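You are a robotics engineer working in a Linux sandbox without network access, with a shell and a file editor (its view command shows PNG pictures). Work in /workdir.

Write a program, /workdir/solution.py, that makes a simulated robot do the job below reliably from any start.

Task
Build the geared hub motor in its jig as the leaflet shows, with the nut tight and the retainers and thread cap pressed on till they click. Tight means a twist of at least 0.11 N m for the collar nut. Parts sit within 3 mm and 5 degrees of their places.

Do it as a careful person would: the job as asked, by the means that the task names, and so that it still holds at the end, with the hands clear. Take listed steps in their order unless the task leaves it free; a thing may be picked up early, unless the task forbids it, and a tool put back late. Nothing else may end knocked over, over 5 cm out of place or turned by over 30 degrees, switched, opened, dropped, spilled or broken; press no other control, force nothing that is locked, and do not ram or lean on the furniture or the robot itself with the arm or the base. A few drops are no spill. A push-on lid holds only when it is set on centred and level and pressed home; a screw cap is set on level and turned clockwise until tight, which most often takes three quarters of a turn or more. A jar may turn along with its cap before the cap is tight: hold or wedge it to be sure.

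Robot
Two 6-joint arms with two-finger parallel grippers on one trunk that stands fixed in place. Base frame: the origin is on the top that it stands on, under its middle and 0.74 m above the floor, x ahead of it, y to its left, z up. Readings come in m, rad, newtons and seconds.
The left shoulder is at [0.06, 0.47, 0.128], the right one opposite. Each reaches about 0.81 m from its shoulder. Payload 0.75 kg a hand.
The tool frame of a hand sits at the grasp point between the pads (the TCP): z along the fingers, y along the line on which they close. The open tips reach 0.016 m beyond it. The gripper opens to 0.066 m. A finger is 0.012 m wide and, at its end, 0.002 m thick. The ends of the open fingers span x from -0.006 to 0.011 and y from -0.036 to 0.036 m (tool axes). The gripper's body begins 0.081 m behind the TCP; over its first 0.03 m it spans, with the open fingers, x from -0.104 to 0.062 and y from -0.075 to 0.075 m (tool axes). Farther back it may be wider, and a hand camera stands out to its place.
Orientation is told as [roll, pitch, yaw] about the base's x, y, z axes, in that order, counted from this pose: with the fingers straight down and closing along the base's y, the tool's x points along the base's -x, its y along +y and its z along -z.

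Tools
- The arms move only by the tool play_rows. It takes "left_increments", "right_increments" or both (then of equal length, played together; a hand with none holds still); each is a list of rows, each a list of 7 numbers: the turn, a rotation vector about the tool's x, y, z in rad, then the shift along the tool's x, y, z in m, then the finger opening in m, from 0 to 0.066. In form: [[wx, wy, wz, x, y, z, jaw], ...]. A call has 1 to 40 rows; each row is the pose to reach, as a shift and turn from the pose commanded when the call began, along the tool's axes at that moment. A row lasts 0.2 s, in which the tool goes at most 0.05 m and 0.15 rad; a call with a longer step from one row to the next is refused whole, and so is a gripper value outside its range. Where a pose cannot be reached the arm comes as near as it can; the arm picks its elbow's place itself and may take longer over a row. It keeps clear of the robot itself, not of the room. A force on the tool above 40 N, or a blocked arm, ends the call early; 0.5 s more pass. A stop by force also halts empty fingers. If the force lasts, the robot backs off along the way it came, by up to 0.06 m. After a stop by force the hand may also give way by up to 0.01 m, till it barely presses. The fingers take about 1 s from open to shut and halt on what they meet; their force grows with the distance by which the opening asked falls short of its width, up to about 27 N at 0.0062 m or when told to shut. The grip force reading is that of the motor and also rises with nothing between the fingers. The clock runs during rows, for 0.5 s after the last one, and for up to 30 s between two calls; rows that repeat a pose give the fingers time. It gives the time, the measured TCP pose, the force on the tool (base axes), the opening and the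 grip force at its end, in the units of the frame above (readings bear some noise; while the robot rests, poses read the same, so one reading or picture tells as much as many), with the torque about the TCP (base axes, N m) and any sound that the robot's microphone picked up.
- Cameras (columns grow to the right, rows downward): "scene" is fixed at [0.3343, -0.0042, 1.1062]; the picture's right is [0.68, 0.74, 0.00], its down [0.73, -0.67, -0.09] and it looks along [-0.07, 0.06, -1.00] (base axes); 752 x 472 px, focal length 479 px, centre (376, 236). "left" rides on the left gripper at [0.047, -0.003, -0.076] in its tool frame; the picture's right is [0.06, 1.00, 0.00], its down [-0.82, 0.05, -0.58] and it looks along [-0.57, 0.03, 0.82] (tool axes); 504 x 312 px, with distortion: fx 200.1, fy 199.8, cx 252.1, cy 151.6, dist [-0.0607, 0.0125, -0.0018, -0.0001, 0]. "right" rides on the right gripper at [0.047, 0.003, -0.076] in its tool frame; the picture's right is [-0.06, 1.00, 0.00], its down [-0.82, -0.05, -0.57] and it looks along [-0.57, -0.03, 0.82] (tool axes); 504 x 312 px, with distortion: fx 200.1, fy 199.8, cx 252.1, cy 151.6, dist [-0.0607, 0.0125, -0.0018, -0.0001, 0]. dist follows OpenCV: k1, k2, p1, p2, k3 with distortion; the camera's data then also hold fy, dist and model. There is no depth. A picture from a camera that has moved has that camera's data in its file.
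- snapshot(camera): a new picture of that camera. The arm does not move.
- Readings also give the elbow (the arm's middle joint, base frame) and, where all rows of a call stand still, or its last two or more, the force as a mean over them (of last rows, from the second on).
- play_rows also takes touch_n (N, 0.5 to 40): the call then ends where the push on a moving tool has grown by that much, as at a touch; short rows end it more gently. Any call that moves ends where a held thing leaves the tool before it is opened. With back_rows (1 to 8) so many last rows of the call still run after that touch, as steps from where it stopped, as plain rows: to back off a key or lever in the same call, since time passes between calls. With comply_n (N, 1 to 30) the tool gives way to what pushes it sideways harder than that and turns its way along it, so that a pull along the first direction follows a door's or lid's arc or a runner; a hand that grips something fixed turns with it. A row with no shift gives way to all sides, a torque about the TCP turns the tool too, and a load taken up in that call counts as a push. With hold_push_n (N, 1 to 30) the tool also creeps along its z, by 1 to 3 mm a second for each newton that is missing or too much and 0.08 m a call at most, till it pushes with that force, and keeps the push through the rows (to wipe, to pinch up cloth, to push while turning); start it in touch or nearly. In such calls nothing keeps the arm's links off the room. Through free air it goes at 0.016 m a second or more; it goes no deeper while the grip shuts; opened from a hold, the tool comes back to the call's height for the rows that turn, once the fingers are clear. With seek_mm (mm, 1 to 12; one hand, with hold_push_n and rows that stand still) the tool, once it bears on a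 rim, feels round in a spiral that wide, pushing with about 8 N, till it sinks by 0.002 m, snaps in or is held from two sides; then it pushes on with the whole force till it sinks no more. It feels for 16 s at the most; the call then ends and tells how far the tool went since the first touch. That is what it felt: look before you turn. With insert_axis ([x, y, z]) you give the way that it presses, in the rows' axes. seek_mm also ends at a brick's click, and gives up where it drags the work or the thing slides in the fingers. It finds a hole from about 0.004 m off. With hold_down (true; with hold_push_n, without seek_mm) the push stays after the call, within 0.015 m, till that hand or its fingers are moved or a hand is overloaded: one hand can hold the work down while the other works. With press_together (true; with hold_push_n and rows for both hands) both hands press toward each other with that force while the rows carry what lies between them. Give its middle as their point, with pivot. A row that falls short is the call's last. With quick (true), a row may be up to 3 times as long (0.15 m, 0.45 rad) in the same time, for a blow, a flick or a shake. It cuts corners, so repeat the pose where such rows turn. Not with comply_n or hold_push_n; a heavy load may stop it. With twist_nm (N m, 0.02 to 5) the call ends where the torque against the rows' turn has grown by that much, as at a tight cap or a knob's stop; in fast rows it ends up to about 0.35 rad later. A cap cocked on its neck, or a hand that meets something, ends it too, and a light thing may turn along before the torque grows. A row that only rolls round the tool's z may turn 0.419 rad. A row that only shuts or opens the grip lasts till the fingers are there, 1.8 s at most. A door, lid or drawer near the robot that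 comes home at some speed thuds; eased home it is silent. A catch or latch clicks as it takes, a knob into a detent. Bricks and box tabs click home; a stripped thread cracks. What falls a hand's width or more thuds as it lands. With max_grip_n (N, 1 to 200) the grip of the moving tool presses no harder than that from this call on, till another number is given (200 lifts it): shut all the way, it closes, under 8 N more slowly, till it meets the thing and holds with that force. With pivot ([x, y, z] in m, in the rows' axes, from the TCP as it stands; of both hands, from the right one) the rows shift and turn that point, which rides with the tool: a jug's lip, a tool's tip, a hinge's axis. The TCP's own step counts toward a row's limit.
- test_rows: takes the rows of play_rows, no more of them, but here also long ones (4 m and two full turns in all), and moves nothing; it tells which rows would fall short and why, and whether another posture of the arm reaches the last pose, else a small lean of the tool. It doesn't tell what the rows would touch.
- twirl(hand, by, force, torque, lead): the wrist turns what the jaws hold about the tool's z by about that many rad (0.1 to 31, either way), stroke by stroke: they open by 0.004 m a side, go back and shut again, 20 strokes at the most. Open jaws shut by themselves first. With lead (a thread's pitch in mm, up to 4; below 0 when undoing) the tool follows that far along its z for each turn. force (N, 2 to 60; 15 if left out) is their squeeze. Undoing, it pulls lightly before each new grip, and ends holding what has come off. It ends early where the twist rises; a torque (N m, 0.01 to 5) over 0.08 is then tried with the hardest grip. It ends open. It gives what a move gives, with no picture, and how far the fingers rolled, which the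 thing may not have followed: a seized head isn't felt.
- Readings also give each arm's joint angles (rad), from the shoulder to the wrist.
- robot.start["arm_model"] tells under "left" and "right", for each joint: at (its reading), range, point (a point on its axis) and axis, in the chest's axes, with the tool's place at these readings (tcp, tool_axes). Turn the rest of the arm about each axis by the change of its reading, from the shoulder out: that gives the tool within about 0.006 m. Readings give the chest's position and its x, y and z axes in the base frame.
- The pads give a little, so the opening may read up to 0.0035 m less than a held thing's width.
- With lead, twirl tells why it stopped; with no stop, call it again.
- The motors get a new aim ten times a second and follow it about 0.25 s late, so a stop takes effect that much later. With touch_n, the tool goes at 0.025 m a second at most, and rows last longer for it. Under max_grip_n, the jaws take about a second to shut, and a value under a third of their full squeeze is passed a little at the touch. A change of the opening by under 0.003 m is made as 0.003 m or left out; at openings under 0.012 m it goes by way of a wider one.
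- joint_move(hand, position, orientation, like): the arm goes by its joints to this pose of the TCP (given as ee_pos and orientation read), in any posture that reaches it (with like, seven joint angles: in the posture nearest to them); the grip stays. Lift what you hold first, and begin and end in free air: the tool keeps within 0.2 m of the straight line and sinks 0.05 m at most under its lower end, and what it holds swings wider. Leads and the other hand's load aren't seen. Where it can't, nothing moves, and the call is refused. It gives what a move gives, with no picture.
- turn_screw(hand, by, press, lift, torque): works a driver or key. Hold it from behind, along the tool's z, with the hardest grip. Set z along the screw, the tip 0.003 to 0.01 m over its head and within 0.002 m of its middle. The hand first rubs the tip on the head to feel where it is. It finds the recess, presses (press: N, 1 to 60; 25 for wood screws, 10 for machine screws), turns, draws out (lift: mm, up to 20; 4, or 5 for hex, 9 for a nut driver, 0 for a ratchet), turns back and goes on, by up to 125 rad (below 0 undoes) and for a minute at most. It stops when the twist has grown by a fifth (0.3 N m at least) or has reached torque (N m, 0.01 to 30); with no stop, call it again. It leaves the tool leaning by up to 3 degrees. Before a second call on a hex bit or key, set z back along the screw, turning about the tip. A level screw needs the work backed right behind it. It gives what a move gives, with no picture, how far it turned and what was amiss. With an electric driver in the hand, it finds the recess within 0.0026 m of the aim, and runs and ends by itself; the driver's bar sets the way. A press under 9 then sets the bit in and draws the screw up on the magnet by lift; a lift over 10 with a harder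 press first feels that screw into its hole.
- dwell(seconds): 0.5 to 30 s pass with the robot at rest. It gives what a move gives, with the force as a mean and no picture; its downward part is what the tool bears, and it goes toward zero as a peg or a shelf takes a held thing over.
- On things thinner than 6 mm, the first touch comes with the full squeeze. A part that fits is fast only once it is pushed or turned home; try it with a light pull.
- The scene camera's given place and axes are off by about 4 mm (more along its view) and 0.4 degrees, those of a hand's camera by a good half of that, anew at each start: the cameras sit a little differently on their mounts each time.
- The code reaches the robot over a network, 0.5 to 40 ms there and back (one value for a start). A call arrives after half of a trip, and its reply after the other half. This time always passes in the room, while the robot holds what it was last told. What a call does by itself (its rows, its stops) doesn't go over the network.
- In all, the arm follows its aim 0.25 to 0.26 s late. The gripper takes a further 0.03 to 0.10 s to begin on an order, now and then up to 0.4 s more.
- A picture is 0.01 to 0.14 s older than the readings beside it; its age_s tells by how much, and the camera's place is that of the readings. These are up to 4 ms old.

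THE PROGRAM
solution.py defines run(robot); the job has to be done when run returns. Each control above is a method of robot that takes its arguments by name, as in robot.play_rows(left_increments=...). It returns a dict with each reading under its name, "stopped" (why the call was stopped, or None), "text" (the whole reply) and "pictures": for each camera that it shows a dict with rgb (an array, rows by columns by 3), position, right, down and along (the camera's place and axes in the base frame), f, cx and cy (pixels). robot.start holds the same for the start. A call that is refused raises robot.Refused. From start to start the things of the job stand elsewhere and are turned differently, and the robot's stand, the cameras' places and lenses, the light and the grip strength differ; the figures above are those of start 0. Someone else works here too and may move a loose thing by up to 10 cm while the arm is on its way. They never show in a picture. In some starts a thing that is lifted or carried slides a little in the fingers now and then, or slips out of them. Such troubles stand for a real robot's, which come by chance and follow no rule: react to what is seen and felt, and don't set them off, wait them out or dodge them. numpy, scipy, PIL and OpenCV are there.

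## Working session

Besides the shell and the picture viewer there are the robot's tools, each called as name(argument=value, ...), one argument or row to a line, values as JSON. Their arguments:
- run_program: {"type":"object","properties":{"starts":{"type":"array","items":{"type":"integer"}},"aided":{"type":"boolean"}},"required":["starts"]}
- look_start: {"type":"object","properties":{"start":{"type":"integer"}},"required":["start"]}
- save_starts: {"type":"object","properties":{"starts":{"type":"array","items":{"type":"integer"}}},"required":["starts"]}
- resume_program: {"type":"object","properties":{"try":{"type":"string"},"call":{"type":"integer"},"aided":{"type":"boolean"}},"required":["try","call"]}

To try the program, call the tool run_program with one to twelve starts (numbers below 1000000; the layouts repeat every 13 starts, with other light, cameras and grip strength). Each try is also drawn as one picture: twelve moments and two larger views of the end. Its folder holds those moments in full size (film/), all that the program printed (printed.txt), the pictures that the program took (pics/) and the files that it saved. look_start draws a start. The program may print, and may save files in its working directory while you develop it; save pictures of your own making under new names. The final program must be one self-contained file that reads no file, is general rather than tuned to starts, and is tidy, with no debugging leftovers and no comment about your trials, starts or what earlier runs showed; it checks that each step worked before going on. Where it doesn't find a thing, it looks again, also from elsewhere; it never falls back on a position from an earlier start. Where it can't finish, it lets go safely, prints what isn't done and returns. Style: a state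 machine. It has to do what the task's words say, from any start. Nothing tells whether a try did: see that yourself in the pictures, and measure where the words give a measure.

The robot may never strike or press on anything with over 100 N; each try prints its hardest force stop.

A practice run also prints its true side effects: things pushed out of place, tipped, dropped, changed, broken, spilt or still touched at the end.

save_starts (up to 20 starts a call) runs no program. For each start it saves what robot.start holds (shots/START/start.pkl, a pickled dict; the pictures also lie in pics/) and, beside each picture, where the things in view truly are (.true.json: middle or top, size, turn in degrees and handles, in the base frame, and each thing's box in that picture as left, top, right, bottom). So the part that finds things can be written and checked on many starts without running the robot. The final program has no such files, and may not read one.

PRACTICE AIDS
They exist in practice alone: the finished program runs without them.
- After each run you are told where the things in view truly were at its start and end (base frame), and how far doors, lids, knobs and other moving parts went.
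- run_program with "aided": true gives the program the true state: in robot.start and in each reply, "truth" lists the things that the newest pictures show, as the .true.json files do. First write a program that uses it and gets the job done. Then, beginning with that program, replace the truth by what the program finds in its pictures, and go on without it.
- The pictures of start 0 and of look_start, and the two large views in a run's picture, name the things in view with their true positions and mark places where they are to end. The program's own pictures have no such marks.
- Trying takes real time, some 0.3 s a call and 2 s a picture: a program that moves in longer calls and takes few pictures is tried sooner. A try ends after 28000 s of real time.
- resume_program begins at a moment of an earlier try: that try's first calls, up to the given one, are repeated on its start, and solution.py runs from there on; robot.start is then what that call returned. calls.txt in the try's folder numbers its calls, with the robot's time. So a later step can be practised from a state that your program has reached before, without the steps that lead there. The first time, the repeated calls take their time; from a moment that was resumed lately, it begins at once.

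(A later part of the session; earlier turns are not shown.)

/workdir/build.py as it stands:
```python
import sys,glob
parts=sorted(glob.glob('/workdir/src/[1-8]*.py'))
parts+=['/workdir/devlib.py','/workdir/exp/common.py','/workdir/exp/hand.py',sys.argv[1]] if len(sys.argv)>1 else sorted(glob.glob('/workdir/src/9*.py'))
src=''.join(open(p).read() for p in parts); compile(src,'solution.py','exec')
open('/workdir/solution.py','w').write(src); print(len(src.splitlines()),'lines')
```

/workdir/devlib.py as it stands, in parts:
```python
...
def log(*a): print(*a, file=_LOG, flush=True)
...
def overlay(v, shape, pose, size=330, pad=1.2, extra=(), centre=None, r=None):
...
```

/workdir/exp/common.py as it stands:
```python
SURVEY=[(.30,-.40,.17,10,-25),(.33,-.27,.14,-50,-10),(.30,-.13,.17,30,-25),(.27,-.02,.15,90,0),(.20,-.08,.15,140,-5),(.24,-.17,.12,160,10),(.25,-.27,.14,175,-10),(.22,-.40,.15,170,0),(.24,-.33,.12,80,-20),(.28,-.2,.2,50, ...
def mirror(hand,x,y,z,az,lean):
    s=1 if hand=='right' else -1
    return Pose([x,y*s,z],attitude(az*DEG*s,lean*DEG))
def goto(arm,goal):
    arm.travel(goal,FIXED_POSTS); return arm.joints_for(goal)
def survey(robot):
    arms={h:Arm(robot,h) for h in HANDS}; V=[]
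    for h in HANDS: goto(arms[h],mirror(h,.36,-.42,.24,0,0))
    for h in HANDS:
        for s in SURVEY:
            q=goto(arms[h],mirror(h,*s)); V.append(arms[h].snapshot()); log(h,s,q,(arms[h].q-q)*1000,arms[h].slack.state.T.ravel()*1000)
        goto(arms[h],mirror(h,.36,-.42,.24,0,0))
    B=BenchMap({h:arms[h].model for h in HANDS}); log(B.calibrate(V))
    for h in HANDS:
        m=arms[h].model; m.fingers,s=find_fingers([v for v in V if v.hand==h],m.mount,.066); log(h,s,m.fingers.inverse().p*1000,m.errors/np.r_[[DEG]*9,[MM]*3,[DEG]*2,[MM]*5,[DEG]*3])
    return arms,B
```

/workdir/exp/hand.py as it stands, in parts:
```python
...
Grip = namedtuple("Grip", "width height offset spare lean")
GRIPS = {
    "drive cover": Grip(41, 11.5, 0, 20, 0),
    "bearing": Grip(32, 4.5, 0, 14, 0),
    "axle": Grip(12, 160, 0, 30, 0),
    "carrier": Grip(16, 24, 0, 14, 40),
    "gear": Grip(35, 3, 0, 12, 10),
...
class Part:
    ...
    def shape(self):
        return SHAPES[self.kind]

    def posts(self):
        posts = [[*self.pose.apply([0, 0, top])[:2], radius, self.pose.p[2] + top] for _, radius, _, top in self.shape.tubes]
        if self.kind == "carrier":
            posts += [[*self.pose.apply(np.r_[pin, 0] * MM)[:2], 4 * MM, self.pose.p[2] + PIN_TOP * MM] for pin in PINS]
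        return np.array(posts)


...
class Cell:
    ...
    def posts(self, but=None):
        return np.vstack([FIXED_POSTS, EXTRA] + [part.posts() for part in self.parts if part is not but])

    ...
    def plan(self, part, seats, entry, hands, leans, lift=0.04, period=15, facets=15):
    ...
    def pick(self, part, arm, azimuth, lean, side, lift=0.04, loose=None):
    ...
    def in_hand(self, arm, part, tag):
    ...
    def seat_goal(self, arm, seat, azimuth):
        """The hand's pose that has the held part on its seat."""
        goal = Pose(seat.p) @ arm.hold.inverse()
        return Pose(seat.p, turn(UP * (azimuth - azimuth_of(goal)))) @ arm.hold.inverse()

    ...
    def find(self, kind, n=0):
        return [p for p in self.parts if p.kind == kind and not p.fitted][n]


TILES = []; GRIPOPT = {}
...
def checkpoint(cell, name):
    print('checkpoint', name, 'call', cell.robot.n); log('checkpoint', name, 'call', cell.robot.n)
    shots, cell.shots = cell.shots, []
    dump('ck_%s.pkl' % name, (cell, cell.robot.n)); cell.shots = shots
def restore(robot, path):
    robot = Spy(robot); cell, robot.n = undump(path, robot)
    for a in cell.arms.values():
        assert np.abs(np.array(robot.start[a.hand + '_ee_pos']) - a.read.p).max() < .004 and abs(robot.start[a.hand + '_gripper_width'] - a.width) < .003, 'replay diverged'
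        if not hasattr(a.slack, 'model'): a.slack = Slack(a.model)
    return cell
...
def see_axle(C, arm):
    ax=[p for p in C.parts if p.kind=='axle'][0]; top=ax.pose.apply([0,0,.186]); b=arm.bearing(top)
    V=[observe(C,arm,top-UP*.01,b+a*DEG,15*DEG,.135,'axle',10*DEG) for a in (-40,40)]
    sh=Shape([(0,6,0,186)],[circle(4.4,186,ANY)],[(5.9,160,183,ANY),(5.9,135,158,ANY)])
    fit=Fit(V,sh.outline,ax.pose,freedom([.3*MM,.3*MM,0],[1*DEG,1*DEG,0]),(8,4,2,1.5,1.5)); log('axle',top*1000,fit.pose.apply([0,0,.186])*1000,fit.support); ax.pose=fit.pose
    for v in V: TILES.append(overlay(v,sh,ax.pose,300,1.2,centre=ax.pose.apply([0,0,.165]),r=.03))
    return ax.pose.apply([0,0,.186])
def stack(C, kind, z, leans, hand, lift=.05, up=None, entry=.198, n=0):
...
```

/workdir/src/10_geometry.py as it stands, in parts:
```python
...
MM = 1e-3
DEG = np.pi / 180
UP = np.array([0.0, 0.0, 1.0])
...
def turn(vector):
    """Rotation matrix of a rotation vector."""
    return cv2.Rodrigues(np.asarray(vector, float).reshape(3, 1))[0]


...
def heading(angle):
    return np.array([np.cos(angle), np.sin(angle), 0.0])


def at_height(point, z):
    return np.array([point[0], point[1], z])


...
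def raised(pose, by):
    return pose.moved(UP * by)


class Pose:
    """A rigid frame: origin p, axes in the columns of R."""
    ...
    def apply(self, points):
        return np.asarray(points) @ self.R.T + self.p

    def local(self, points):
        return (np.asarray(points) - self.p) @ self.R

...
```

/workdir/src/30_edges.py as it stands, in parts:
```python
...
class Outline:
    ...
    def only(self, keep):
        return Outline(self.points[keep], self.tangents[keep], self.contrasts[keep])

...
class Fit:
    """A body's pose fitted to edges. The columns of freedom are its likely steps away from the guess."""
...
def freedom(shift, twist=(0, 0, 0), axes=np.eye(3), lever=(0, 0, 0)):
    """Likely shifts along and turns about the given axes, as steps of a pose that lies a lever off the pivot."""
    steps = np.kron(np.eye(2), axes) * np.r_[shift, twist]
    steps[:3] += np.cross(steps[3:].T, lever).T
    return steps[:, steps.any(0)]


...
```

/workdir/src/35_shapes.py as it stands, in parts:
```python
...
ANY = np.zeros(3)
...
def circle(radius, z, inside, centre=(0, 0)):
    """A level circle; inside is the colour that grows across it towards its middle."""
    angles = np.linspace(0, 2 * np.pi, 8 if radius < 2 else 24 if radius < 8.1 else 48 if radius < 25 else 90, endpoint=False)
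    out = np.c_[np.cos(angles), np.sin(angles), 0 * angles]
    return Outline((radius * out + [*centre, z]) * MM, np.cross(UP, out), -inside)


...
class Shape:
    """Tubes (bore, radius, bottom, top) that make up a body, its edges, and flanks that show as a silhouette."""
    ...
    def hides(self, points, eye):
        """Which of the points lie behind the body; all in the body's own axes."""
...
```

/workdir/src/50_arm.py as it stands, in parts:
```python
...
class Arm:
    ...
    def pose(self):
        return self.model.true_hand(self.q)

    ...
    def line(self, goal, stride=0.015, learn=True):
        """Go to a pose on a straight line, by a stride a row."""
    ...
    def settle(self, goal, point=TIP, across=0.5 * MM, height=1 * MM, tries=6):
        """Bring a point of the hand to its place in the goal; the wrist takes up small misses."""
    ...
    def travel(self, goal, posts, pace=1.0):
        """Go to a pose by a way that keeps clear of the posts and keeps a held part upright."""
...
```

```bash
cd /workdir; cat exp/hand.py exp/e17.py
```

```text
from collections import namedtuple
Grip = namedtuple("Grip", "width height offset spare lean")
GRIPS = {
    "drive cover": Grip(41, 11.5, 0, 20, 0),
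    "bearing": Grip(32, 4.5, 0, 14, 0),
    "axle": Grip(12, 160, 0, 30, 0),
    "carrier": Grip(16, 24, 0, 14, 40),
    "gear": Grip(35, 3, 0, 12, 10),
    "retainer": Grip(14, 3, 0, 14, 10),
    "bell": Grip(6, 36, 42, 16, 0),
    "stator": Grip(26, 25, 0, 14, 0),
    "shell": Grip(14.5, 64.8, 50.4, 32, 0),
    "top cover": Grip(42, 7.5, 0, 20, 0),
    "seal": Grip(36, 2.5, 0, 14, 0),
    "spacer": Grip(20, 4, 0, 14, 0),
    "washer": Grip(30, -1, 0, 14, 0),
    "nut": Grip(19, 4, 0, 14, 0),
    "cap": Grip(18, 5, 0, 14, 0),
}


class Part:
    def __init__(self, kind, pose):
        self.kind, self.pose = kind, pose
        self.fitted = False

    @property
    def shape(self):
        return SHAPES[self.kind]

    def posts(self):
        posts = [[*self.pose.apply([0, 0, top])[:2], radius, self.pose.p[2] + top] for _, radius, _, top in self.shape.tubes]
        if self.kind == "carrier":
            posts += [[*self.pose.apply(np.r_[pin, 0] * MM)[:2], 4 * MM, self.pose.p[2] + PIN_TOP * MM] for pin in PINS]
        return np.array(posts)


def grasp_pose(kind, pose, azimuth, lean, side=1):
    grip = GRIPS[kind]
    point = pose.apply(UP * grip.height * MM) + UP * TIP[0] * abs(np.sin(lean))
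    point = point + side * grip.offset * MM * heading(azimuth + np.pi / 2)
    R = turn(heading(azimuth) * -side * 25 * DEG * (kind == 'shell')) @ attitude(azimuth, lean)
    return Pose(point - R @ TIP, R)


def yaw_of(pose):
    return np.arctan2(pose.R[1, 0], pose.R[0, 0])


EXTRA = np.array([[.063, y, .04, .009] for y in (-.135, -.19, -.24)] + [[.063, -.236, .02, .034], [.063, -.151, .006, .03], [.198, .425, .034, .008]]
                 + [[.167 + a, .0395 + b, .022, .013] for a in (-.057, .057) for b in (-.057, .057)])
class Cell:
    def __init__(self, robot, arms, bench):
        self.robot, self.arms, self.bench, self.parts = robot, arms, bench, []
        self.shots = []

    def posts(self, but=None):
        return np.vstack([FIXED_POSTS, EXTRA] + [part.posts() for part in self.parts if part is not but])

    def look(self, arm, tag=''):
        view = arm.snapshot()
        before = view.pose
        found = self.bench.locate(view)
        log('  look', tag, 'n%d' % found[0], 'jump', view.pose.minus(before) * 1000, 'left', view.pose.minus(arm.model.true_camera(view.q))[:3] * 1000)
        view.tag = tag
        return view

    def show(self, view, part, pose, extra=()):
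        self.shots.append((view, part.kind, pose))
        im = overlay(view, part.shape, pose, 300, 1.5, extra)
        cv2.putText(im, view.tag, (3, 14), 0, .45, (0, 255, 255))
        TILES.append(im)

    def rate(self, poses, posts, width, hands=HANDS):
        """How well each arm can take its hand through the poses."""
        arms = [self.arms[hand] for hand in hands if all(self.arms[hand].spans(pose) for pose in poses)]
        cloud, room, rated = hand_balls(width), 2.5, {}
        margin = 1.2 * MM + 0.045 * np.linalg.norm(cloud[:, [0, 2]] - TIP[[0, 2]], axis=1)
        for pose in poses[::-1] if arms else ():
            room = min(room, (gaps(cloud, pose, posts) / margin).min())
            if room < 0.7:
                return rated
        for arm in arms:
            first = arm.posture(poses[0], posts)
            if first is not None and arm.posture(poses[-1], posts) is not None:
                rated[arm.hand] = room - 0.1 * abs(first[5]) - 0.25 * abs(first[3]) - 0.6 * max(0.9 - first[4], 0)
        return rated

    def plan(self, part, seats, entry, hands, leans, lift=0.04, period=15, facets=15):
        grip, best = GRIPS[part.kind], None
        t0 = time.time()
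        seats = seats if isinstance(seats, list) else [seats]
        posts, width = self.posts(part), min(OPEN, (grip.width + grip.spare) * MM)
        own = np.vstack([posts, part.posts()[2:]]) if part.kind == 'carrier' else posts
        for lean in np.array(leans) * DEG:
            for side in (1, -1) if grip.offset else (1,):
                def survey(pose, heights, posts, angles, hands, width=width):
                    return [(merit, hand, angle) for angle in angles for hand, merit in self.rate(
                        [raised(grasp_pose(part.kind, pose, yaw_of(pose) + angle * DEG, lean, side), h) for h in heights], posts, width, hands).items()]
                takes = survey(part.pose, [lift, 0], own, range(0, 360, facets), hands)
                for seat in seats if takes else ():
                    puts = survey(seat, np.linspace(entry + 0.012 - seat.p[2], 0, 3), posts, range(0, 360, 15), {t[1] for t in takes})
                    for take in takes:
                        for put in puts:
                            if take[1] == put[1] and (take[2] - put[2]) % period == 0:
                                merit = min(take[0], put[0]) + 0.3 * (take[0] + put[0]) - 0.012 * abs(lean / DEG - grip.lean)
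                                if best is None or merit > best[0]:
                                    best = merit, self.arms[take[1]], lean, side, yaw_of(part.pose) + take[2] * DEG, yaw_of(seat) + put[2] * DEG, take[0], put[0], seat
        log('plan', part.kind, best and '%s lean %.0f side %d take %.0f put %.0f merits %.2f %.2f' % (best[1].hand, best[2] / DEG, best[3], best[4] / DEG, best[5] / DEG, best[6], best[7]), '%.1f s' % (time.time() - t0))
        self.seat = best[-1]
        return best[1:6]

    def miss(self, arm, goal, tag, point=TIP):
        log('  at', tag, 'miss', (arm.pose.apply(point) - goal.apply(point)) * 1000, 'deg', arm.pose.minus(goal)[3:] / DEG, 'call', self.robot.n, 'F', np.array(arm.reply[arm.hand + '_ft_force']))

    def pick(self, part, arm, azimuth, lean, side, lift=0.04, loose=None):
        grip = GRIPS[part.kind]
        loose = freedom([3 * MM, 3 * MM, 0], [0, 0, 2 * DEG * (part.kind in ('carrier', 'nut'))]) if loose is None else loose
        arm.jaw = min(OPEN, (grip.width + grip.spare) * MM)
        goal = grasp_pose(part.kind, part.pose, azimuth, lean, side)
        arm.travel(raised(goal, lift).moved(-lift * at_height(goal.R[:, 2], 0)), self.posts())
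        view = self.look(arm, 'over ' + part.kind)
        period = {'shell': 20, 'nut': 60}.get(part.kind)
        if period: loose = freedom([3 * MM, 3 * MM, 0], [0, 0, 3 * DEG])
        fit = max((Fit([view], part.shape.outline, Pose(part.pose.p, turn(UP * a * DEG) @ part.pose.R), loose, (6, 3, 2, 1.5, 1.5)) for a in (np.arange(0, period, period / 10) if period else [0])), key=lambda f: f.support)
        if part.kind == 'nut': azimuth = azimuth + wrap(yaw_of(fit.pose) + np.pi / 2 - azimuth, 60 * DEG)
        log('  fit', fit.pose.minus(part.pose) * 1000, 'support %.2f' % fit.support, fit.count); self.show(view, part, fit.pose)
        part.pose = fit.pose
        goal = grasp_pose(part.kind, part.pose, azimuth, lean, side)
        above = raised(goal, (part.shape.height - grip.height * MM) + 5 * MM)
        arm.line(above); self.miss(arm, above, 'above')
        arm.settle(above, across=1 * MM, height=2 * MM); self.miss(arm, above, 'above')
        arm.line(goal, 0.006); self.miss(arm, goal, 'grasp')
        arm.settle(goal, across=0.7 * MM); self.miss(arm, goal, 'grasp')
        arm.grip(0.0, **GRIPOPT); self.miss(arm, goal, 'shut')
        log('  width %.1f force %.1f' % (arm.width * 1000, arm.reply[arm.hand + '_grasp_force']))
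        view = self.look(arm, 'shut')
        fit = Fit([view], part.shape.outline, part.pose, loose)
        log('  fit', fit.pose.minus(part.pose) * 1000, 'support %.2f' % fit.support, fit.count); self.show(view, part, fit.pose)
        part.pose = fit.pose
        arm.hold = (view.pose @ arm.model.fingers).inverse() @ part.pose
        arm.load = load_balls(part.shape, arm.hold)
        arm.line(raised(arm.pose, lift), 0.008)
        self.in_hand(arm, part, 'lifted')

    def in_hand(self, arm, part, tag):
        view = self.look(arm, tag)
        hand = view.pose @ arm.model.fingers
        guess = hand @ arm.hold
        pivot = hand.apply(TIP - [0, 0, 0.004]); fits = []
        for rx, ry in [(0, 0)] + [(0, a) for a in (-16, -8, 8, 16)] + [(a, 0) for a in (-9, -6, -3, 3, 6, 9) if GRIPS[part.kind].offset]:
            R = turn(hand.R @ [rx, ry, 0] * DEG); start = Pose(pivot + R @ (guess.p - pivot), R @ guess.R)
            fits.append(Fit([view], part.shape.outline, start, freedom([0.5 * MM, 0.2 * MM, 0.5 * MM], [1 * DEG, 3 * DEG, 1 * DEG], hand.R, start.p - pivot), (5, 3, 2, 1.5, 1.5)))
        fit = max(fits, key=lambda f: f.support + 0.05 * (f is fits[0]))
        step = fit.pose.minus(guess)
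        log('  in hand', step[:3] @ hand.R * 1000, step[3:] @ hand.R / DEG, 'support %.2f' % fit.support, fit.count, 'width %.1f' % (arm.width * 1000)); self.show(view, part, fit.pose)
        arm.hold = hand.inverse() @ fit.pose
        return view

    def seat_goal(self, arm, seat, azimuth):
        """The hand's pose that has the held part on its seat."""
        goal = Pose(seat.p) @ arm.hold.inverse()
        return Pose(seat.p, turn(UP * (azimuth - azimuth_of(goal)))) @ arm.hold.inverse()

    def put(self, part, arm, seat, entry, azimuth, over=2 * MM, pace=0.7, base=None):
        rise = entry - seat.p[2]
        hover = raised(self.seat_goal(arm, seat, azimuth), rise + 0.012)
        arm.travel(hover, self.posts(part), pace); self.miss(arm, hover, 'hover', arm.hold.p)
        view = self.in_hand(arm, part, 'hover')
        if base is not None:
            fit = Fit([view], base.shape.outline, base.pose, freedom([3 * MM, 3 * MM, 0]), (8, 4, 2, 1.5, 1.5)); view = copy.copy(view); view.tag = 'base'
            log('  base', fit.pose.minus(base.pose) * 1000, 'support %.2f' % fit.support, fit.count); self.show(view, base, fit.pose)
            seat = seat.moved(fit.pose.p - base.pose.p); base.pose = fit.pose
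        goal = self.seat_goal(arm, seat, azimuth)
        near = raised(goal, rise + 4 * MM)
        arm.line(near, 0.005); self.miss(arm, near, 'near', arm.hold.p)
        arm.settle(near, arm.hold.p, across=0.7 * MM, height=2 * MM); self.miss(arm, near, 'near', arm.hold.p)
        for h in np.arange(rise - 6 * MM, 0, -0.02).tolist() + [-over]:
            arm.line(raised(goal, h), 0.004, learn=False); self.miss(arm, raised(goal, h), 'down %.0f' % (h * 1000), arm.hold.p)
            if h > 0 and (arm.pose @ arm.hold).p[2] - seat.p[2] - h > 9 * MM:
                self.in_hand(arm, part, 'blocked'); raise Setback('blocked')
        log('  part z', (arm.pose @ arm.hold).p * 1000, arm.reply.get('sound'), arm.reply['text'][-200:] if 'click' in arm.reply['text'] else '')
        part.pose = arm.pose @ arm.hold
        return goal

    def release(self, part, arm, up):
        grip = GRIPS[part.kind]
        arm.grip(min(OPEN, (grip.width + grip.spare) * MM)); arm.load = np.zeros((0, 4))
        at = arm.pose
        arm.line(raised(at, min(up, .03)), 0.01, learn=False)
        view = self.look(arm, 'put')
        if up > .03: arm.line(raised(at, up), 0.015, learn=False)
        fit = Fit([view], part.shape.outline, part.pose, freedom([2 * MM] * 3, [2 * DEG] * 3))
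        log('  lies at', fit.pose.p * 1000, 'tilt', fit.pose.R[:2, 2] / DEG, 'support %.2f' % fit.support, fit.count); self.show(view, part, fit.pose)
        part.pose = Pose(fit.pose.p, turn(UP * np.arctan2(fit.pose.R[1, 0], fit.pose.R[0, 0])))

    def find(self, kind, n=0):
        return [p for p in self.parts if p.kind == kind and not p.fitted][n]


TILES = []; GRIPOPT = {}
def finish():
    if TILES:
        t = TILES + [TILES[0] * 0] * (-len(TILES) % 5)
        cv2.imwrite('tiles.png', np.vstack([np.hstack(t[i:i + 5]) for i in range(0, len(t), 5)]))
START0 = [('jig', .1672, .0395, 0), ('drive cover', .308, -.1194, 0), ('bearing', .155, -.1115, 0), ('bearing', .176, .17, 0), ('axle', .0632, -.2358, .008),
          ('bell', .0632, -.1512, .008), ('carrier', .2935, -.2782, 0), ('gear', .156, -.186, 0), ('gear', .1968, -.2541, 0), ('gear', .099, -.345, 0),
          ('retainer', .270, .124, 0), ('retainer', .229, .179, 0), ('retainer', .347, .021, 0), ('stator', .298, .19, 0), ('shell', .011, .153, 0),
          ('top cover', .307, .307, 0), ('seal', .204, .344, 0), ('spacer', .206, .233, 0), ('washer', .198, .425, .014), ('nut', .133, .364, 0), ('cap', .228, .48, 0)]
def checkpoint(cell, name):
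    print('checkpoint', name, 'call', cell.robot.n); log('checkpoint', name, 'call', cell.robot.n)
    shots, cell.shots = cell.shots, []
    dump('ck_%s.pkl' % name, (cell, cell.robot.n)); cell.shots = shots
def restore(robot, path):
    robot = Spy(robot); cell, robot.n = undump(path, robot)
    for a in cell.arms.values():
        assert np.abs(np.array(robot.start[a.hand + '_ee_pos']) - a.read.p).max() < .004 and abs(robot.start[a.hand + '_gripper_width'] - a.width) < .003, 'replay diverged'
        if not hasattr(a.slack, 'model'): a.slack = Slack(a.model)
    return cell
def guarded(body):
    def run(robot):
        box = []
        try: body(robot, box)
        except Exception:
            import traceback; print(traceback.format_exc()[-900:]); log(traceback.format_exc())
        finish(); pickle.dump(MOVES, open('moves.pkl', 'wb'))
        if box: dump('shots.pkl', box[0].shots); print('calls', box[0].robot.n)
    return run
STIFF = np.array([150, 250, 190, 55, 100, 20])
def press(C, arm, top, azimuth, lean, width, forces=(5, 10, 15, 20, 25, 30), depth=0.0):
    goal = hand_at(top + UP * TIP[0] * abs(np.sin(lean)), azimuth, lean)
    arm.jaw = width
    arm.travel(raised(goal, .02), C.posts()); C.look(arm, 'press')
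    arm.line(raised(goal, .004), .006); arm.settle(raised(goal, .004), across=.6 * MM, height=2 * MM); C.miss(arm, goal, 'ready')
    q0 = arm.joints_for(raised(goal, -depth)); J = arm.model.jacobian(q0, arm.model.forward(q0).apply(TIP))
    arm.line(goal, .004, learn=False); C.miss(arm, goal, 'touch'); lead = arm.aim - arm.joints_for(goal)
    for f in forces:
        aim = q0 + lead + J[:3].T @ (-f * UP) / STIFF
        arm.play(list(np.linspace(arm.aim, aim, 3)[1:]) + [aim] * 2); r = arm.reply
        C.miss(arm, goal, 'press %d' % f); W = np.r_[r[arm.hand + '_ft_force'], r[arm.hand + '_wrist_torque']]
        log('     lead', (arm.aim - arm.q - lead) * 1000, 'tau', -arm.model.jacobian(arm.q).T @ W, [l for l in r['text'].split('\n') if 'ound' in l or 'click' in l])
    arm.play(list(np.linspace(arm.aim, q0 + lead, 4)[1:]))
    C.miss(arm, goal, 'eased')
    arm.line(raised(goal, .03), .008, learn=False)
def relook(C, arm, part):
    view = C.look(arm, 'after')
    fit = Fit([view], part.shape.outline, part.pose, freedom([2 * MM, 2 * MM, 4 * MM], [2 * DEG] * 3), (8, 4, 2, 1.5, 1.5))
    log('  lies at', fit.pose.p * 1000, 'tilt', fit.pose.R[:2, 2] / DEG, 'support %.2f' % fit.support, fit.count); C.show(view, part, fit.pose)
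    part.pose = Pose(fit.pose.p, part.pose.R)
def view_pose(point, azimuth, lean, distance, off=18 * DEG):
    R = attitude(azimuth, lean)
    return Pose(point - R @ (distance * np.array([-np.sin(off), 0, np.cos(off)]) + CAMERA_ON_HAND), R)
def observe(C, arm, point, azimuth, lean, distance, tag, off=18 * DEG, extra=None):
    arm.jaw = OPEN
    posts = C.posts() if extra is None else np.vstack([C.posts(), extra])
    arm.travel(view_pose(point, azimuth, lean, distance, off), posts)
    return C.look(arm, tag)
def park(C, arm):
    arm.travel(mirror(arm.hand, .36, -.42, .24, 0, 0), C.posts())
def full(view, shape=None, pose=None):
    im = cv2.resize(view.rgb[..., ::-1], None, fx=2, fy=2, interpolation=cv2.INTER_CUBIC)
    if shape:
        for p in view.pixels(pose.apply(shape.outline(view, pose).points)): cv2.circle(im, tuple(np.int32((p * 2 + .5) * 16)), 12, (255, 0, 255), -1, cv2.LINE_AA, 4)
    FULL.append(im[::-1, ::-1])
    f = FULL + [im * 0] * (len(FULL) % 2)
    cv2.imwrite('full.png', np.vstack([np.hstack(f[i:i + 2]) for i in range(0, len(f), 2)]))
FULL = []
MOVES = []
_follow = Arm.follow
def follow(self, path, learn=True):
    q0, aim0, st = self.q.copy(), self.aim.copy(), self.slack.state.copy()
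    _follow(self, path, learn)
    MOVES.append(dict(hand=self.hand, q0=q0, aim0=aim0, path=np.array(path), aim=self.aim.copy(), q=self.q.copy(), state=st, learn=learn, load=len(self.load), n=self.robot.n))
Arm.follow = follow
def push(C, arm, goal, forces, point=TIP):
    q0 = arm.joints_for(goal); J = arm.model.jacobian(q0, arm.model.forward(q0).apply(point)); lead = arm.slack.lead(q0, np.sign(J[2] * -1) * [0, 1, 1, 0, 0, 0])
    for f in forces:
        aim = q0 + lead + J[:3].T @ (-f * UP) / STIFF
        arm.play(list(np.linspace(arm.aim, aim, 3)[1:]) + [aim] * 2); C.miss(arm, goal, 'push %d' % f, point)
        if 'click' in arm.reply['text']: break
    arm.play(list(np.linspace(arm.aim, q0 + arm.slack.lead(q0), 4)[1:])); C.miss(arm, goal, 'eased', point)
_note = Arm.note
def note(self, reply):
    _note(self, reply)
    odd = [l for l in reply['text'].split('\n') if not l.startswith(('time_s', 'left', 'right', 'chest'))]
    if odd and hasattr(self, 'aim'): log('  SAYS', odd, [k for k in reply if not k.startswith(('time_s', 'left', 'right', 'chest'))])
Arm.note = note
def bear(C, arm, goal, forces, point=TIP, until='snap'):
    """press down with growing force, holding the other five freedoms"""
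    q0 = arm.joints_for(goal); J = arm.model.jacobian(q0, arm.model.forward(q0).apply(point)); lead = arm.slack.lead(q0, np.sign(J[2] * -1) * [0, 1, 1, 0, 0, 0])
    fix = np.zeros(6); heard = None; aim0 = arm.aim
    for f in forces:
        miss = np.r_[goal.apply(point) - arm.pose.apply(point), goal.minus(arm.pose)[3:]]
        fix += 0.6 * np.linalg.solve(J, miss * [1, 1, 0, 1, 1, 1])
        aim = q0 + lead + fix + np.linalg.solve(J, [0, 0, min(-miss[2], 0), 0, 0, 0]) + J[:3].T @ (-f * UP) / STIFF
        arm.play([(arm.aim + aim) / 2, aim, aim]); C.miss(arm, goal, 'bear %d' % f, point); r = arm.reply
        W = np.r_[r[arm.hand + '_ft_force'], r[arm.hand + '_wrist_torque']]
        log('     lead', (arm.aim - arm.q - arm.slack.lead(arm.q)) * 1000, 'tau', -arm.model.jacobian(arm.q).T @ W)
        heard = r.get('heard')
        if heard and until in heard: break
    ease = arm.q + arm.slack.lead(arm.q)
    arm.play([(arm.aim + ease) / 2, ease]); C.miss(arm, goal, 'eased', point)
    return heard
def tap(C, arm, top, azimuth, lean, width, forces):
    point = TIP + [TIP[0] * np.clip(lean / (8 * DEG), -1, 1), 0, 0]
    goal = Pose(top - attitude(azimuth, lean) @ point, attitude(azimuth, lean))
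    arm.grip(width)
    arm.line(raised(goal, .004), .006); arm.settle(raised(goal, .004), across=.8 * MM, height=2 * MM); C.miss(arm, goal, 'ready')
    arm.line(goal, .004, learn=False); C.miss(arm, goal, 'touch')
    heard = bear(C, arm, goal, forces, point)
    arm.line(raised(goal, .03), .008, learn=False)
    return heard

def see_axle(C, arm):
    ax=[p for p in C.parts if p.kind=='axle'][0]; top=ax.pose.apply([0,0,.186]); b=arm.bearing(top)
    V=[observe(C,arm,top-UP*.01,b+a*DEG,15*DEG,.135,'axle',10*DEG) for a in (-40,40)]
    sh=Shape([(0,6,0,186)],[circle(4.4,186,ANY)],[(5.9,160,183,ANY),(5.9,135,158,ANY)])
    fit=Fit(V,sh.outline,ax.pose,freedom([.3*MM,.3*MM,0],[1*DEG,1*DEG,0]),(8,4,2,1.5,1.5)); log('axle',top*1000,fit.pose.apply([0,0,.186])*1000,fit.support); ax.pose=fit.pose
    for v in V: TILES.append(overlay(v,sh,ax.pose,300,1.2,centre=ax.pose.apply([0,0,.165]),r=.03))
    return ax.pose.apply([0,0,.186])
def stack(C, kind, z, leans, hand, lift=.05, up=None, entry=.198, n=0):
    arm=C.arms[hand]; park(C,C.arms['left' if hand=='right' else 'right'])
    top=see_axle(C,arm); p=C.find(kind,n); seat=Pose(at_height(top,z))
    arm,lean,side,a1,a2=C.plan(p,seat,entry,[hand],leans,lift=lift)
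    C.pick(p,arm,a1,lean,side,lift=lift); full(C.shots[-2][0],p.shape,C.shots[-2][2]); full(C.shots[-1][0],p.shape,C.shots[-1][2])
    C.last=(lean,side,a1,a2)
    C.put(p,arm,seat,entry,a2,over=4*MM); C.release(p,arm,up or max(.03,.21-z-GRIPS[kind].height*MM)); p.fitted=True; full(C.shots[-1][0],p.shape,C.shots[-1][2])
    checkpoint(C,kind.replace(' ','_'))
    return p
@guarded
def run(robot,box):
    C=restore(robot,'/workdir/runs/025_start0/ck_stator.pkl'); box.append(C); arm=C.arms['left']
    top=see_axle(C,arm); p=C.find('shell'); seat=Pose(at_height(top,.056))
    arm,lean,side,a1,a2=C.plan(p,seat,.198,['left'],[0],lift=.04)
    C.pick(p,arm,a1,lean,side,lift=.02); at=arm.pose
    arm.line(raised(at,.05),.02); arm.line(at,.02); C.in_hand(arm,p,'shaken')
    arm.grip(0.0,max_grip_n=18); log(arm.reply['left_grasp_force']); C.in_hand(arm,p,'weak')
    arm.line(raised(at,.05),.02); arm.line(at,.02); C.in_hand(arm,p,'weak shaken')
    arm.grip(0.0,max_grip_n=200); C.in_hand(arm,p,'strong')
    C.put(p,arm,seat,.198,a2,over=0); C.in_hand(arm,p,'down'); p.pose=Pose(at_height(p.pose.p,.0455),p.pose.R); C.release(p,arm,.1); p.fitted=True
    checkpoint(C,'shell')
```

resume_program(
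  try="025_start0",
  call=416,
)

```text
start 0: the program ran to its end; ended at 647 s after 44 calls; force stops 0; side effects: none; picture: runs/029_start0/film.png
truly, at the start (base frame, m): drive cover middle [0.31, -0.119, 0.009], turned 90.0 degrees; sealed bearing middle [0.157, -0.111, 0.005], turned 121.0 degrees; long axle middle [0.065, -0.235, 0.101], turned 90.0 degrees; planet carrier middle [0.295, -0.278, 0.019], turned 61.0 degrees; planet gear middle [0.158, -0.186, 0.006], turned 77.0 degrees; planet gear middle [0.198, -0.254, 0.006], turned 71.0 degrees; planet gear middle [0.101, -0.345, 0.006], turned 58.0 degrees; rotor bell middle [0.065, -0.15, 0.034], turned 90.0 degrees; small stator middle [0.3, 0.19, 0.019], turned 85.0 degrees; hub shell middle [0.013, 0.153, 0.046], turned 70.0 degrees; top cover middle [0.309, 0.307, 0.008], turned 93.0 degrees; sealed bearing middle [0.178, 0.17, 0.005], turned 122.0 degrees; dust seal middle [0.206, 0.344, 0.005], turned 107.0 degrees; brass spacer middle [0.208, 0.233, 0.007], turned 60.0 degrees; thick washer middle [0.2, 0.425, 0.016], turned 90.0 degrees; gear retainer middle [0.272, 0.124, 0.005], turned 80.0 degrees
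truly, at the end (base frame, m): long axle middle [0.17, 0.04, 0.105], turned 89.0 degrees; planet gear middle [0.148, 0.06, 0.079], turned 176.0 degrees; rotor bell middle [0.171, 0.04, 0.099], turned 26.0 degrees; small stator middle [0.17, 0.04, 0.119], turned 55.0 degrees; hub shell middle [0.169, 0.041, 0.091], turned 70.0 degrees; top cover middle [0.309, 0.307, 0.008], turned 93.0 degrees; dust seal middle [0.206, 0.344, 0.005], turned 107.0 degrees; thick washer middle [0.2, 0.425, 0.016], turned 90.0 degrees; thread cap middle [0.233, 0.479, 0.007], turned 112.0 degrees; leaflet middle [-0.194, 0.021, 0.133], turned 90.0 degrees
checkpoint shell call 460
calls 460
```

```bash
cd /workdir; cat runs/029_start0/log.txt | cut -c1-220
```

```text
  look axle n78 jump [-0.01 -0.12  0.05 -1.2  -0.16  0.09] left [ 0.   -0.1   0.05]
  look axle n102 jump [ 0.19 -0.04 -0.11  0.65 -0.49  0.67] left [ 0.09  0.02 -0.06]
axle [170.6   41.11 197.97] [169.07  39.15 198.  ] 0.7498169784192686
plan shell left lean 0 side 1 take 300 put 300 merits 2.38 2.38 0.1 s
  look over shell n12 jump [-0.43 -0.15 -0.04 -0.29  0.25  0.18] left [-0.12 -0.01 -0.03]
  fit [ -0.85  -1.77   0.     0.     0.   209.79] support 0.46 260
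  at above miss [0.2  0.46 1.71] deg [-0.23  0.02  0.2 ] call 424 F [-0.1 -0.1 -3.7]
  at above miss [0.2  0.46 1.71] deg [-0.23  0.02  0.2 ] call 424 F [-0.1 -0.1 -3.7]
  at grasp miss [-0.33  1.32 -0.92] deg [0.13 0.16 0.19] call 425 F [1.  0.7 2.1]
  at grasp miss [-0.24 -0.16 -0.92] deg [-0.11  0.22  0.3 ] call 426 F [0.6 0.4 0.8]
  at shut miss [ 0.6  -1.   -0.48] deg [-0.5  0.4  0.3] call 427 F [ 0.2 -0.3  1.2]
  width 15.8 force 27.3
  look shut n0 jump [0. 0. 0. 0. 0. 0.] left [0. 0. 0.]
  fit [ 0.3  -1.88  0.    0.    0.   20.46] support 0.16 188
  look lifted n9 jump [-0.25 -0.01 -0.14 -0.13  0.32  0.05] left [-0.12 -0.01 -0.06]
  in hand [-2.53 -0.78 -0.26] [ 0.72 -1.49 -1.66] support 0.32 192 width 15.8
  look shaken n9 jump [-0.07 -0.11  0.08 -0.11  0.18 -0.08] left [-0.04 -0.05  0.02]
  in hand [ 0.39 -0.15 -0.39] [ 0.42  0.26 -0.59] support 0.41 192 width 15.8
16.4
  look weak n10 jump [-0.15 -0.02  0.06  0.02  0.32  0.08] left [-0.09 -0.    0.01]
  in hand [0.08 0.58 0.01] [-0.22  0.13 -0.04] support 0.46 191 width 16.0
  look weak shaken n9 jump [-0.08  0.1   0.06  0.37  0.18  0.11] left [-0.05  0.09  0.02]
  in hand [ 0.06  0.05 -0.01] [0.03 0.1  0.11] support 0.47 188 width 16.0
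  look strong n11 jump [-0.19 -0.04  0.09  0.01  0.43  0.14] left [-0.13 -0.01  0.01]
  in hand [-0.11 -0.17  0.05] [0.18 0.07 0.2 ] support 0.47 189 width 15.8
  at hover miss [0.69 3.27 0.12] deg [-0.08 -0.21  0.14] call 441 F [-2.4  4.5 -9.1]
  look hover n62 jump [-0.06  0.   -0.05 -0.27  0.64  0.27] left [-0.06 -0.01 -0.02]
  in hand [-0.53  0.04  0.25] [-0.02 -0.22 -0.02] support 0.46 192 width 15.8
  at near miss [-1.23  0.09 -0.35] deg [0.28 0.16 0.02] call 443 F [-1.   1.5 -5.4]
  at near miss [-0.05  0.64  0.59] deg [ 0.42 -0.5  -0.27] call 447 F [-1.4  1.7 -7.4]
  at down 136 miss [ 0.08 -0.91 -3.63] deg [0.53 0.08 0.05] call 448 F [ 3.9 -6.1 -2.7]
  at down 116 miss [-0.32 -2.03 -4.02] deg [0.58 0.43 0.11] call 449 F [ 4.2 -6.2 -3.7]
  at down 96 miss [ 0.49 -2.38 -3.97] deg [0.25 0.42 0.18] call 450 F [ 3.4 -4.9 -3.8]
  at down 76 miss [ 1.73 -2.27 -0.96] deg [0.19 0.08 0.17] call 451 F [ 2.6 -4.3 -5.6]
  at down 56 miss [ 1.78 -2.94  1.1 ] deg [-0.   -0.15  0.29] call 452 F [ 2.7 -3.8 -4.2]
  at down 36 miss [ 1.26 -2.68  0.12] deg [-0.22 -0.03 -0.05] call 453 F [ 0.3  0.2 -3.2]
  at down 16 miss [ 1.92 -2.97  0.45] deg [-0.19 -0.19  0.  ] call 454 F [-0.1 -0.2 -3.5]
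  at down 0 miss [ 1.71 -4.3   1.3 ] deg [-0.33 -0.19 -0.07] call 455 F [-0.1 -0.7 -1.9]
  part z [170.79  34.85  57.3 ] None 
  look down n0 jump [0. 0. 0. 0. 0. 0.] left [0. 0. 0.]
  in hand [-0.16  0.51  0.77] [-0.32  0.1   0.03] support 0.37 194 width 15.7
  look put n0 jump [0. 0. 0. 0. 0. 0.] left [0. 0. 0.]
  lies at [170.8   34.69  43.96] tilt [-1.21  1.35] support 0.18 301
checkpoint shell call 460
```

View /workdir/runs/029_start0/tiles.png

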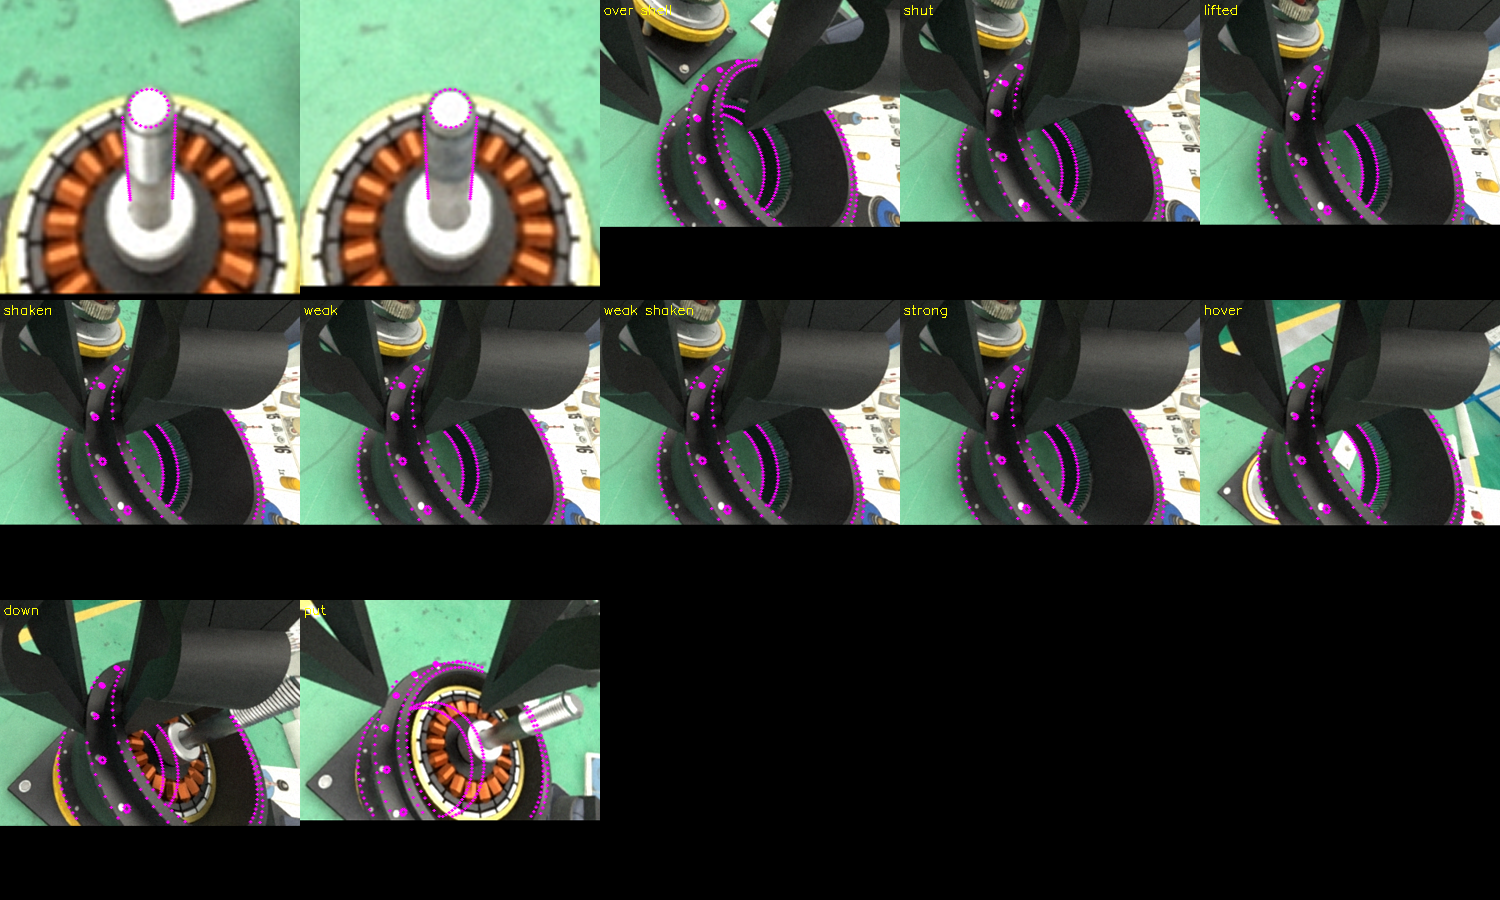

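View /workdir/runs/029_start0/film.png

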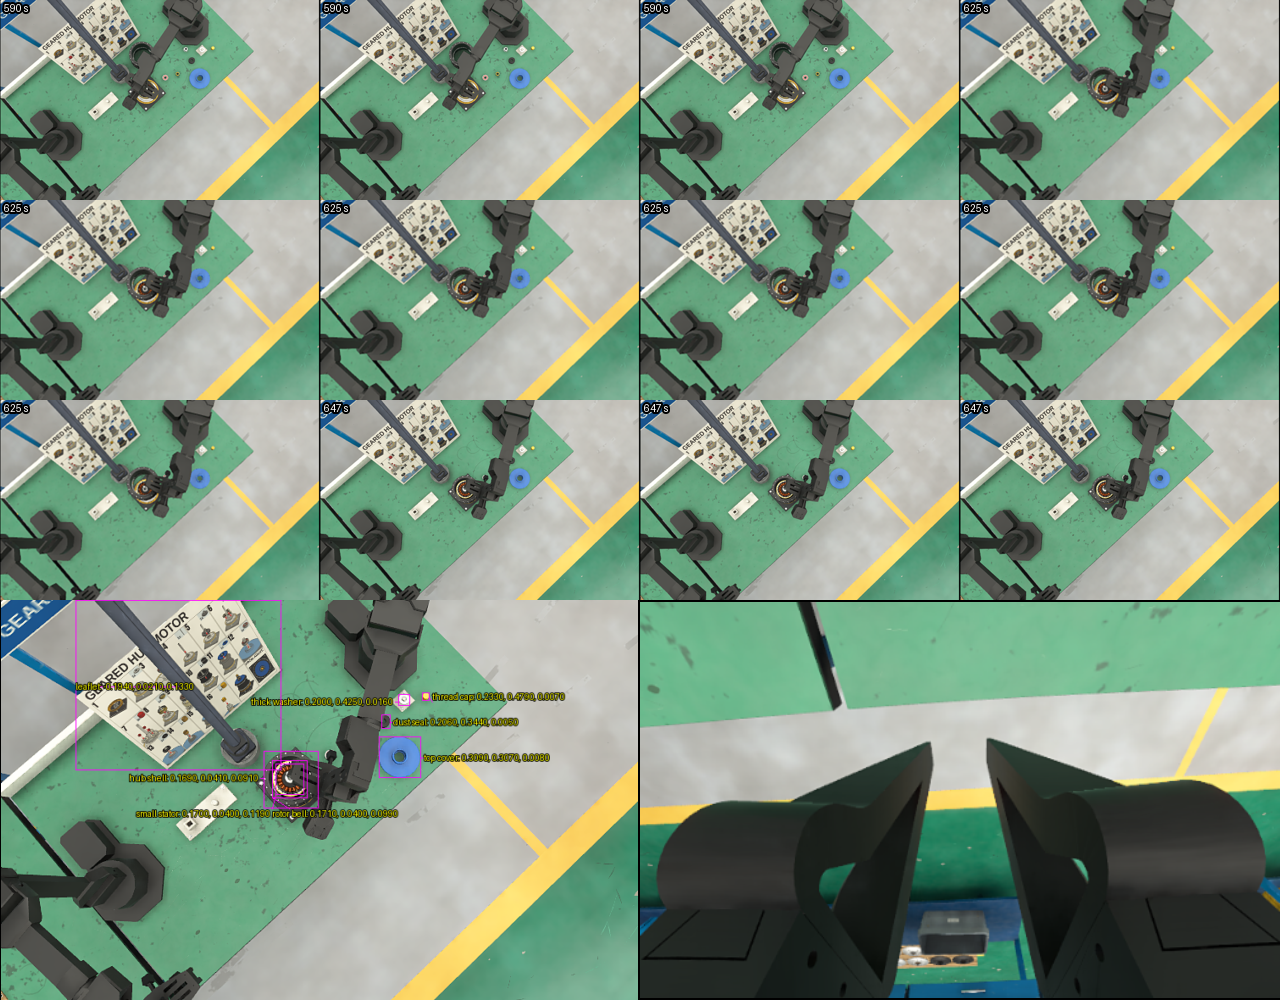

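```bash
cd /workdir
cat >> exp/hand.py <<'E'
AXLE_TOP=Shape([(0,6,0,186)],[circle(4.4,186,ANY)],[(5.9,160,183,ANY),(5.9,135,158,ANY)])
def axle_from_hover(C, arm, part, tag='hover'):
    view=C.in_hand(arm,part,tag); ax=[p for p in C.parts if p.kind=='axle'][0]; held=view.pose@arm.model.fingers@arm.hold
    def outline(v,pose):
        o=AXLE_TOP.outline(v,pose); return o.only(~part.shape.hides(held.local(pose.apply(o.points)),held.local(v.pose.p)))
    fit=Fit([view],outline,ax.pose,freedom([.3*MM,.3*MM,0],[1*DEG,1*DEG,0]),(6,4,2,1.5,1.5)); top=fit.pose.apply([0,0,.186])
    log('  axle top',top*1000,'moved',(top-ax.pose.apply([0,0,.186]))*1000,'support %.2f'%fit.support,fit.count); ax.pose=fit.pose
    TILES[-1]=overlay(view,AXLE_TOP,ax.pose,300,1.2,[(part.shape,held)],centre=(top+held.p)/2,r=.04); cv2.putText(TILES[-1],tag,(3,14),0,.45,(0,255,255))
    return top
E
cat > exp/e18.py <<'E'
@guarded
def run(robot,box):
    C=restore(robot,'/workdir/runs/029_start0/ck_shell.pkl'); box.append(C); arm=C.arms['left']
    sh=[p for p in C.parts if p.kind=='shell'][0]; sh.pose=Pose([.1672,.0395,.0455],sh.pose.R)
    p=stack(C,'top cover',.1334,[0,-10,10],'left')
    GRIPS['bearing']=Grip(32,1.5,0,14,0)
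    top=see_axle(C,arm); p=C.find('bearing'); seat=Pose(at_height(top,.150))
    arm,lean,side,a1,a2=C.plan(p,seat,.198,['left'],[0],lift=.04)
    C.pick(p,arm,a1,lean,side,lift=.04); C.a2=a2
    arm.travel(C.seat_goal(arm,Pose(top+UP*.065),a2),C.posts(p),.7)
    checkpoint(C,'bearing_held')
    for dx,dy in [(0,0),(1,0),(-1,0),(0,1.5),(0,-1.5),(2,0),(-2,0),(0,0)]:
        log('TRIAL',dx,dy)
        top=axle_from_hover(C,arm,p,'%g %g'%(dx,dy))
        goal=C.seat_goal(arm,Pose(top+(dx*heading(a2)+dy*heading(a2+np.pi/2))*MM),a2); A=turn(UP*a2)
        def rep(tag):
            h=arm.pose@arm.hold; log('   ',tag,(h.p-top)@A*1000,'tilt',h.R[:,2]@A[:,:2]/DEG,'F',np.array(arm.reply['left_ft_force'])@A,'w %.1f'%(arm.width*1000))
        arm.line(raised(goal,.012),.012); rep('12')
        arm.line(raised(goal,.003),.003); rep('3')
        arm.settle(raised(goal,.003),arm.hold.p,across=.5*MM,height=2*MM); rep('settled')
        for h in (-1,-5,-12):
            arm.line(raised(goal,h*MM),.002,learn=False); rep(h)
        C.in_hand(arm,p,'in'); rep('seen')
        arm.line(raised(goal,.005),.004,learn=False); arm.line(raised(goal,.065),.012)
E
python build.py exp/e18.py
```

```text
1385 lines
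```

resume_program(
  try="029_start0",
  call=460,
)

```text
start 0: the program ran to its end; ended at 815 s after 138 calls; force stops 0; side effects: gm bearing is still touched; picture: runs/030_start0/film.png
truly, at the start (base frame, m): drive cover middle [0.31, -0.119, 0.009], turned 90.0 degrees; sealed bearing middle [0.157, -0.111, 0.005], turned 121.0 degrees; long axle middle [0.065, -0.235, 0.101], turned 90.0 degrees; planet carrier middle [0.295, -0.278, 0.019], turned 61.0 degrees; planet gear middle [0.158, -0.186, 0.006], turned 77.0 degrees; planet gear middle [0.198, -0.254, 0.006], turned 71.0 degrees; planet gear middle [0.101, -0.345, 0.006], turned 58.0 degrees; rotor bell middle [0.065, -0.15, 0.034], turned 90.0 degrees; small stator middle [0.3, 0.19, 0.019], turned 85.0 degrees; hub shell middle [0.013, 0.153, 0.046], turned 70.0 degrees; top cover middle [0.309, 0.307, 0.008], turned 93.0 degrees; sealed bearing middle [0.178, 0.17, 0.005], turned 122.0 degrees; dust seal middle [0.206, 0.344, 0.005], turned 107.0 degrees; brass spacer middle [0.208, 0.233, 0.007], turned 60.0 degrees; thick washer middle [0.2, 0.425, 0.016], turned 90.0 degrees; gear retainer middle [0.272, 0.124, 0.005], turned 80.0 degrees
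truly, at the end (base frame, m): long axle middle [0.17, 0.04, 0.105], turned 90.0 degrees; small stator middle [0.17, 0.04, 0.119], turned 56.0 degrees; hub shell middle [0.169, 0.04, 0.091], turned 70.0 degrees; top cover middle [0.17, 0.04, 0.141], turned 48.0 degrees; sealed bearing middle [0.169, 0.039, 0.269], turned 64.0 degrees; dust seal middle [0.206, 0.344, 0.005], turned 107.0 degrees; brass spacer middle [0.208, 0.233, 0.007], turned 60.0 degrees; thick washer middle [0.2, 0.425, 0.016], turned 90.0 degrees; collar nut middle [0.136, 0.363, 0.007], turned 84.0 degrees; thread cap middle [0.233, 0.479, 0.007], turned 112.0 degrees; leaflet middle [-0.194, 0.021, 0.133], turned 90.0 degrees
checkpoint top_cover call 486
checkpoint bearing_held call 501
calls 598
```

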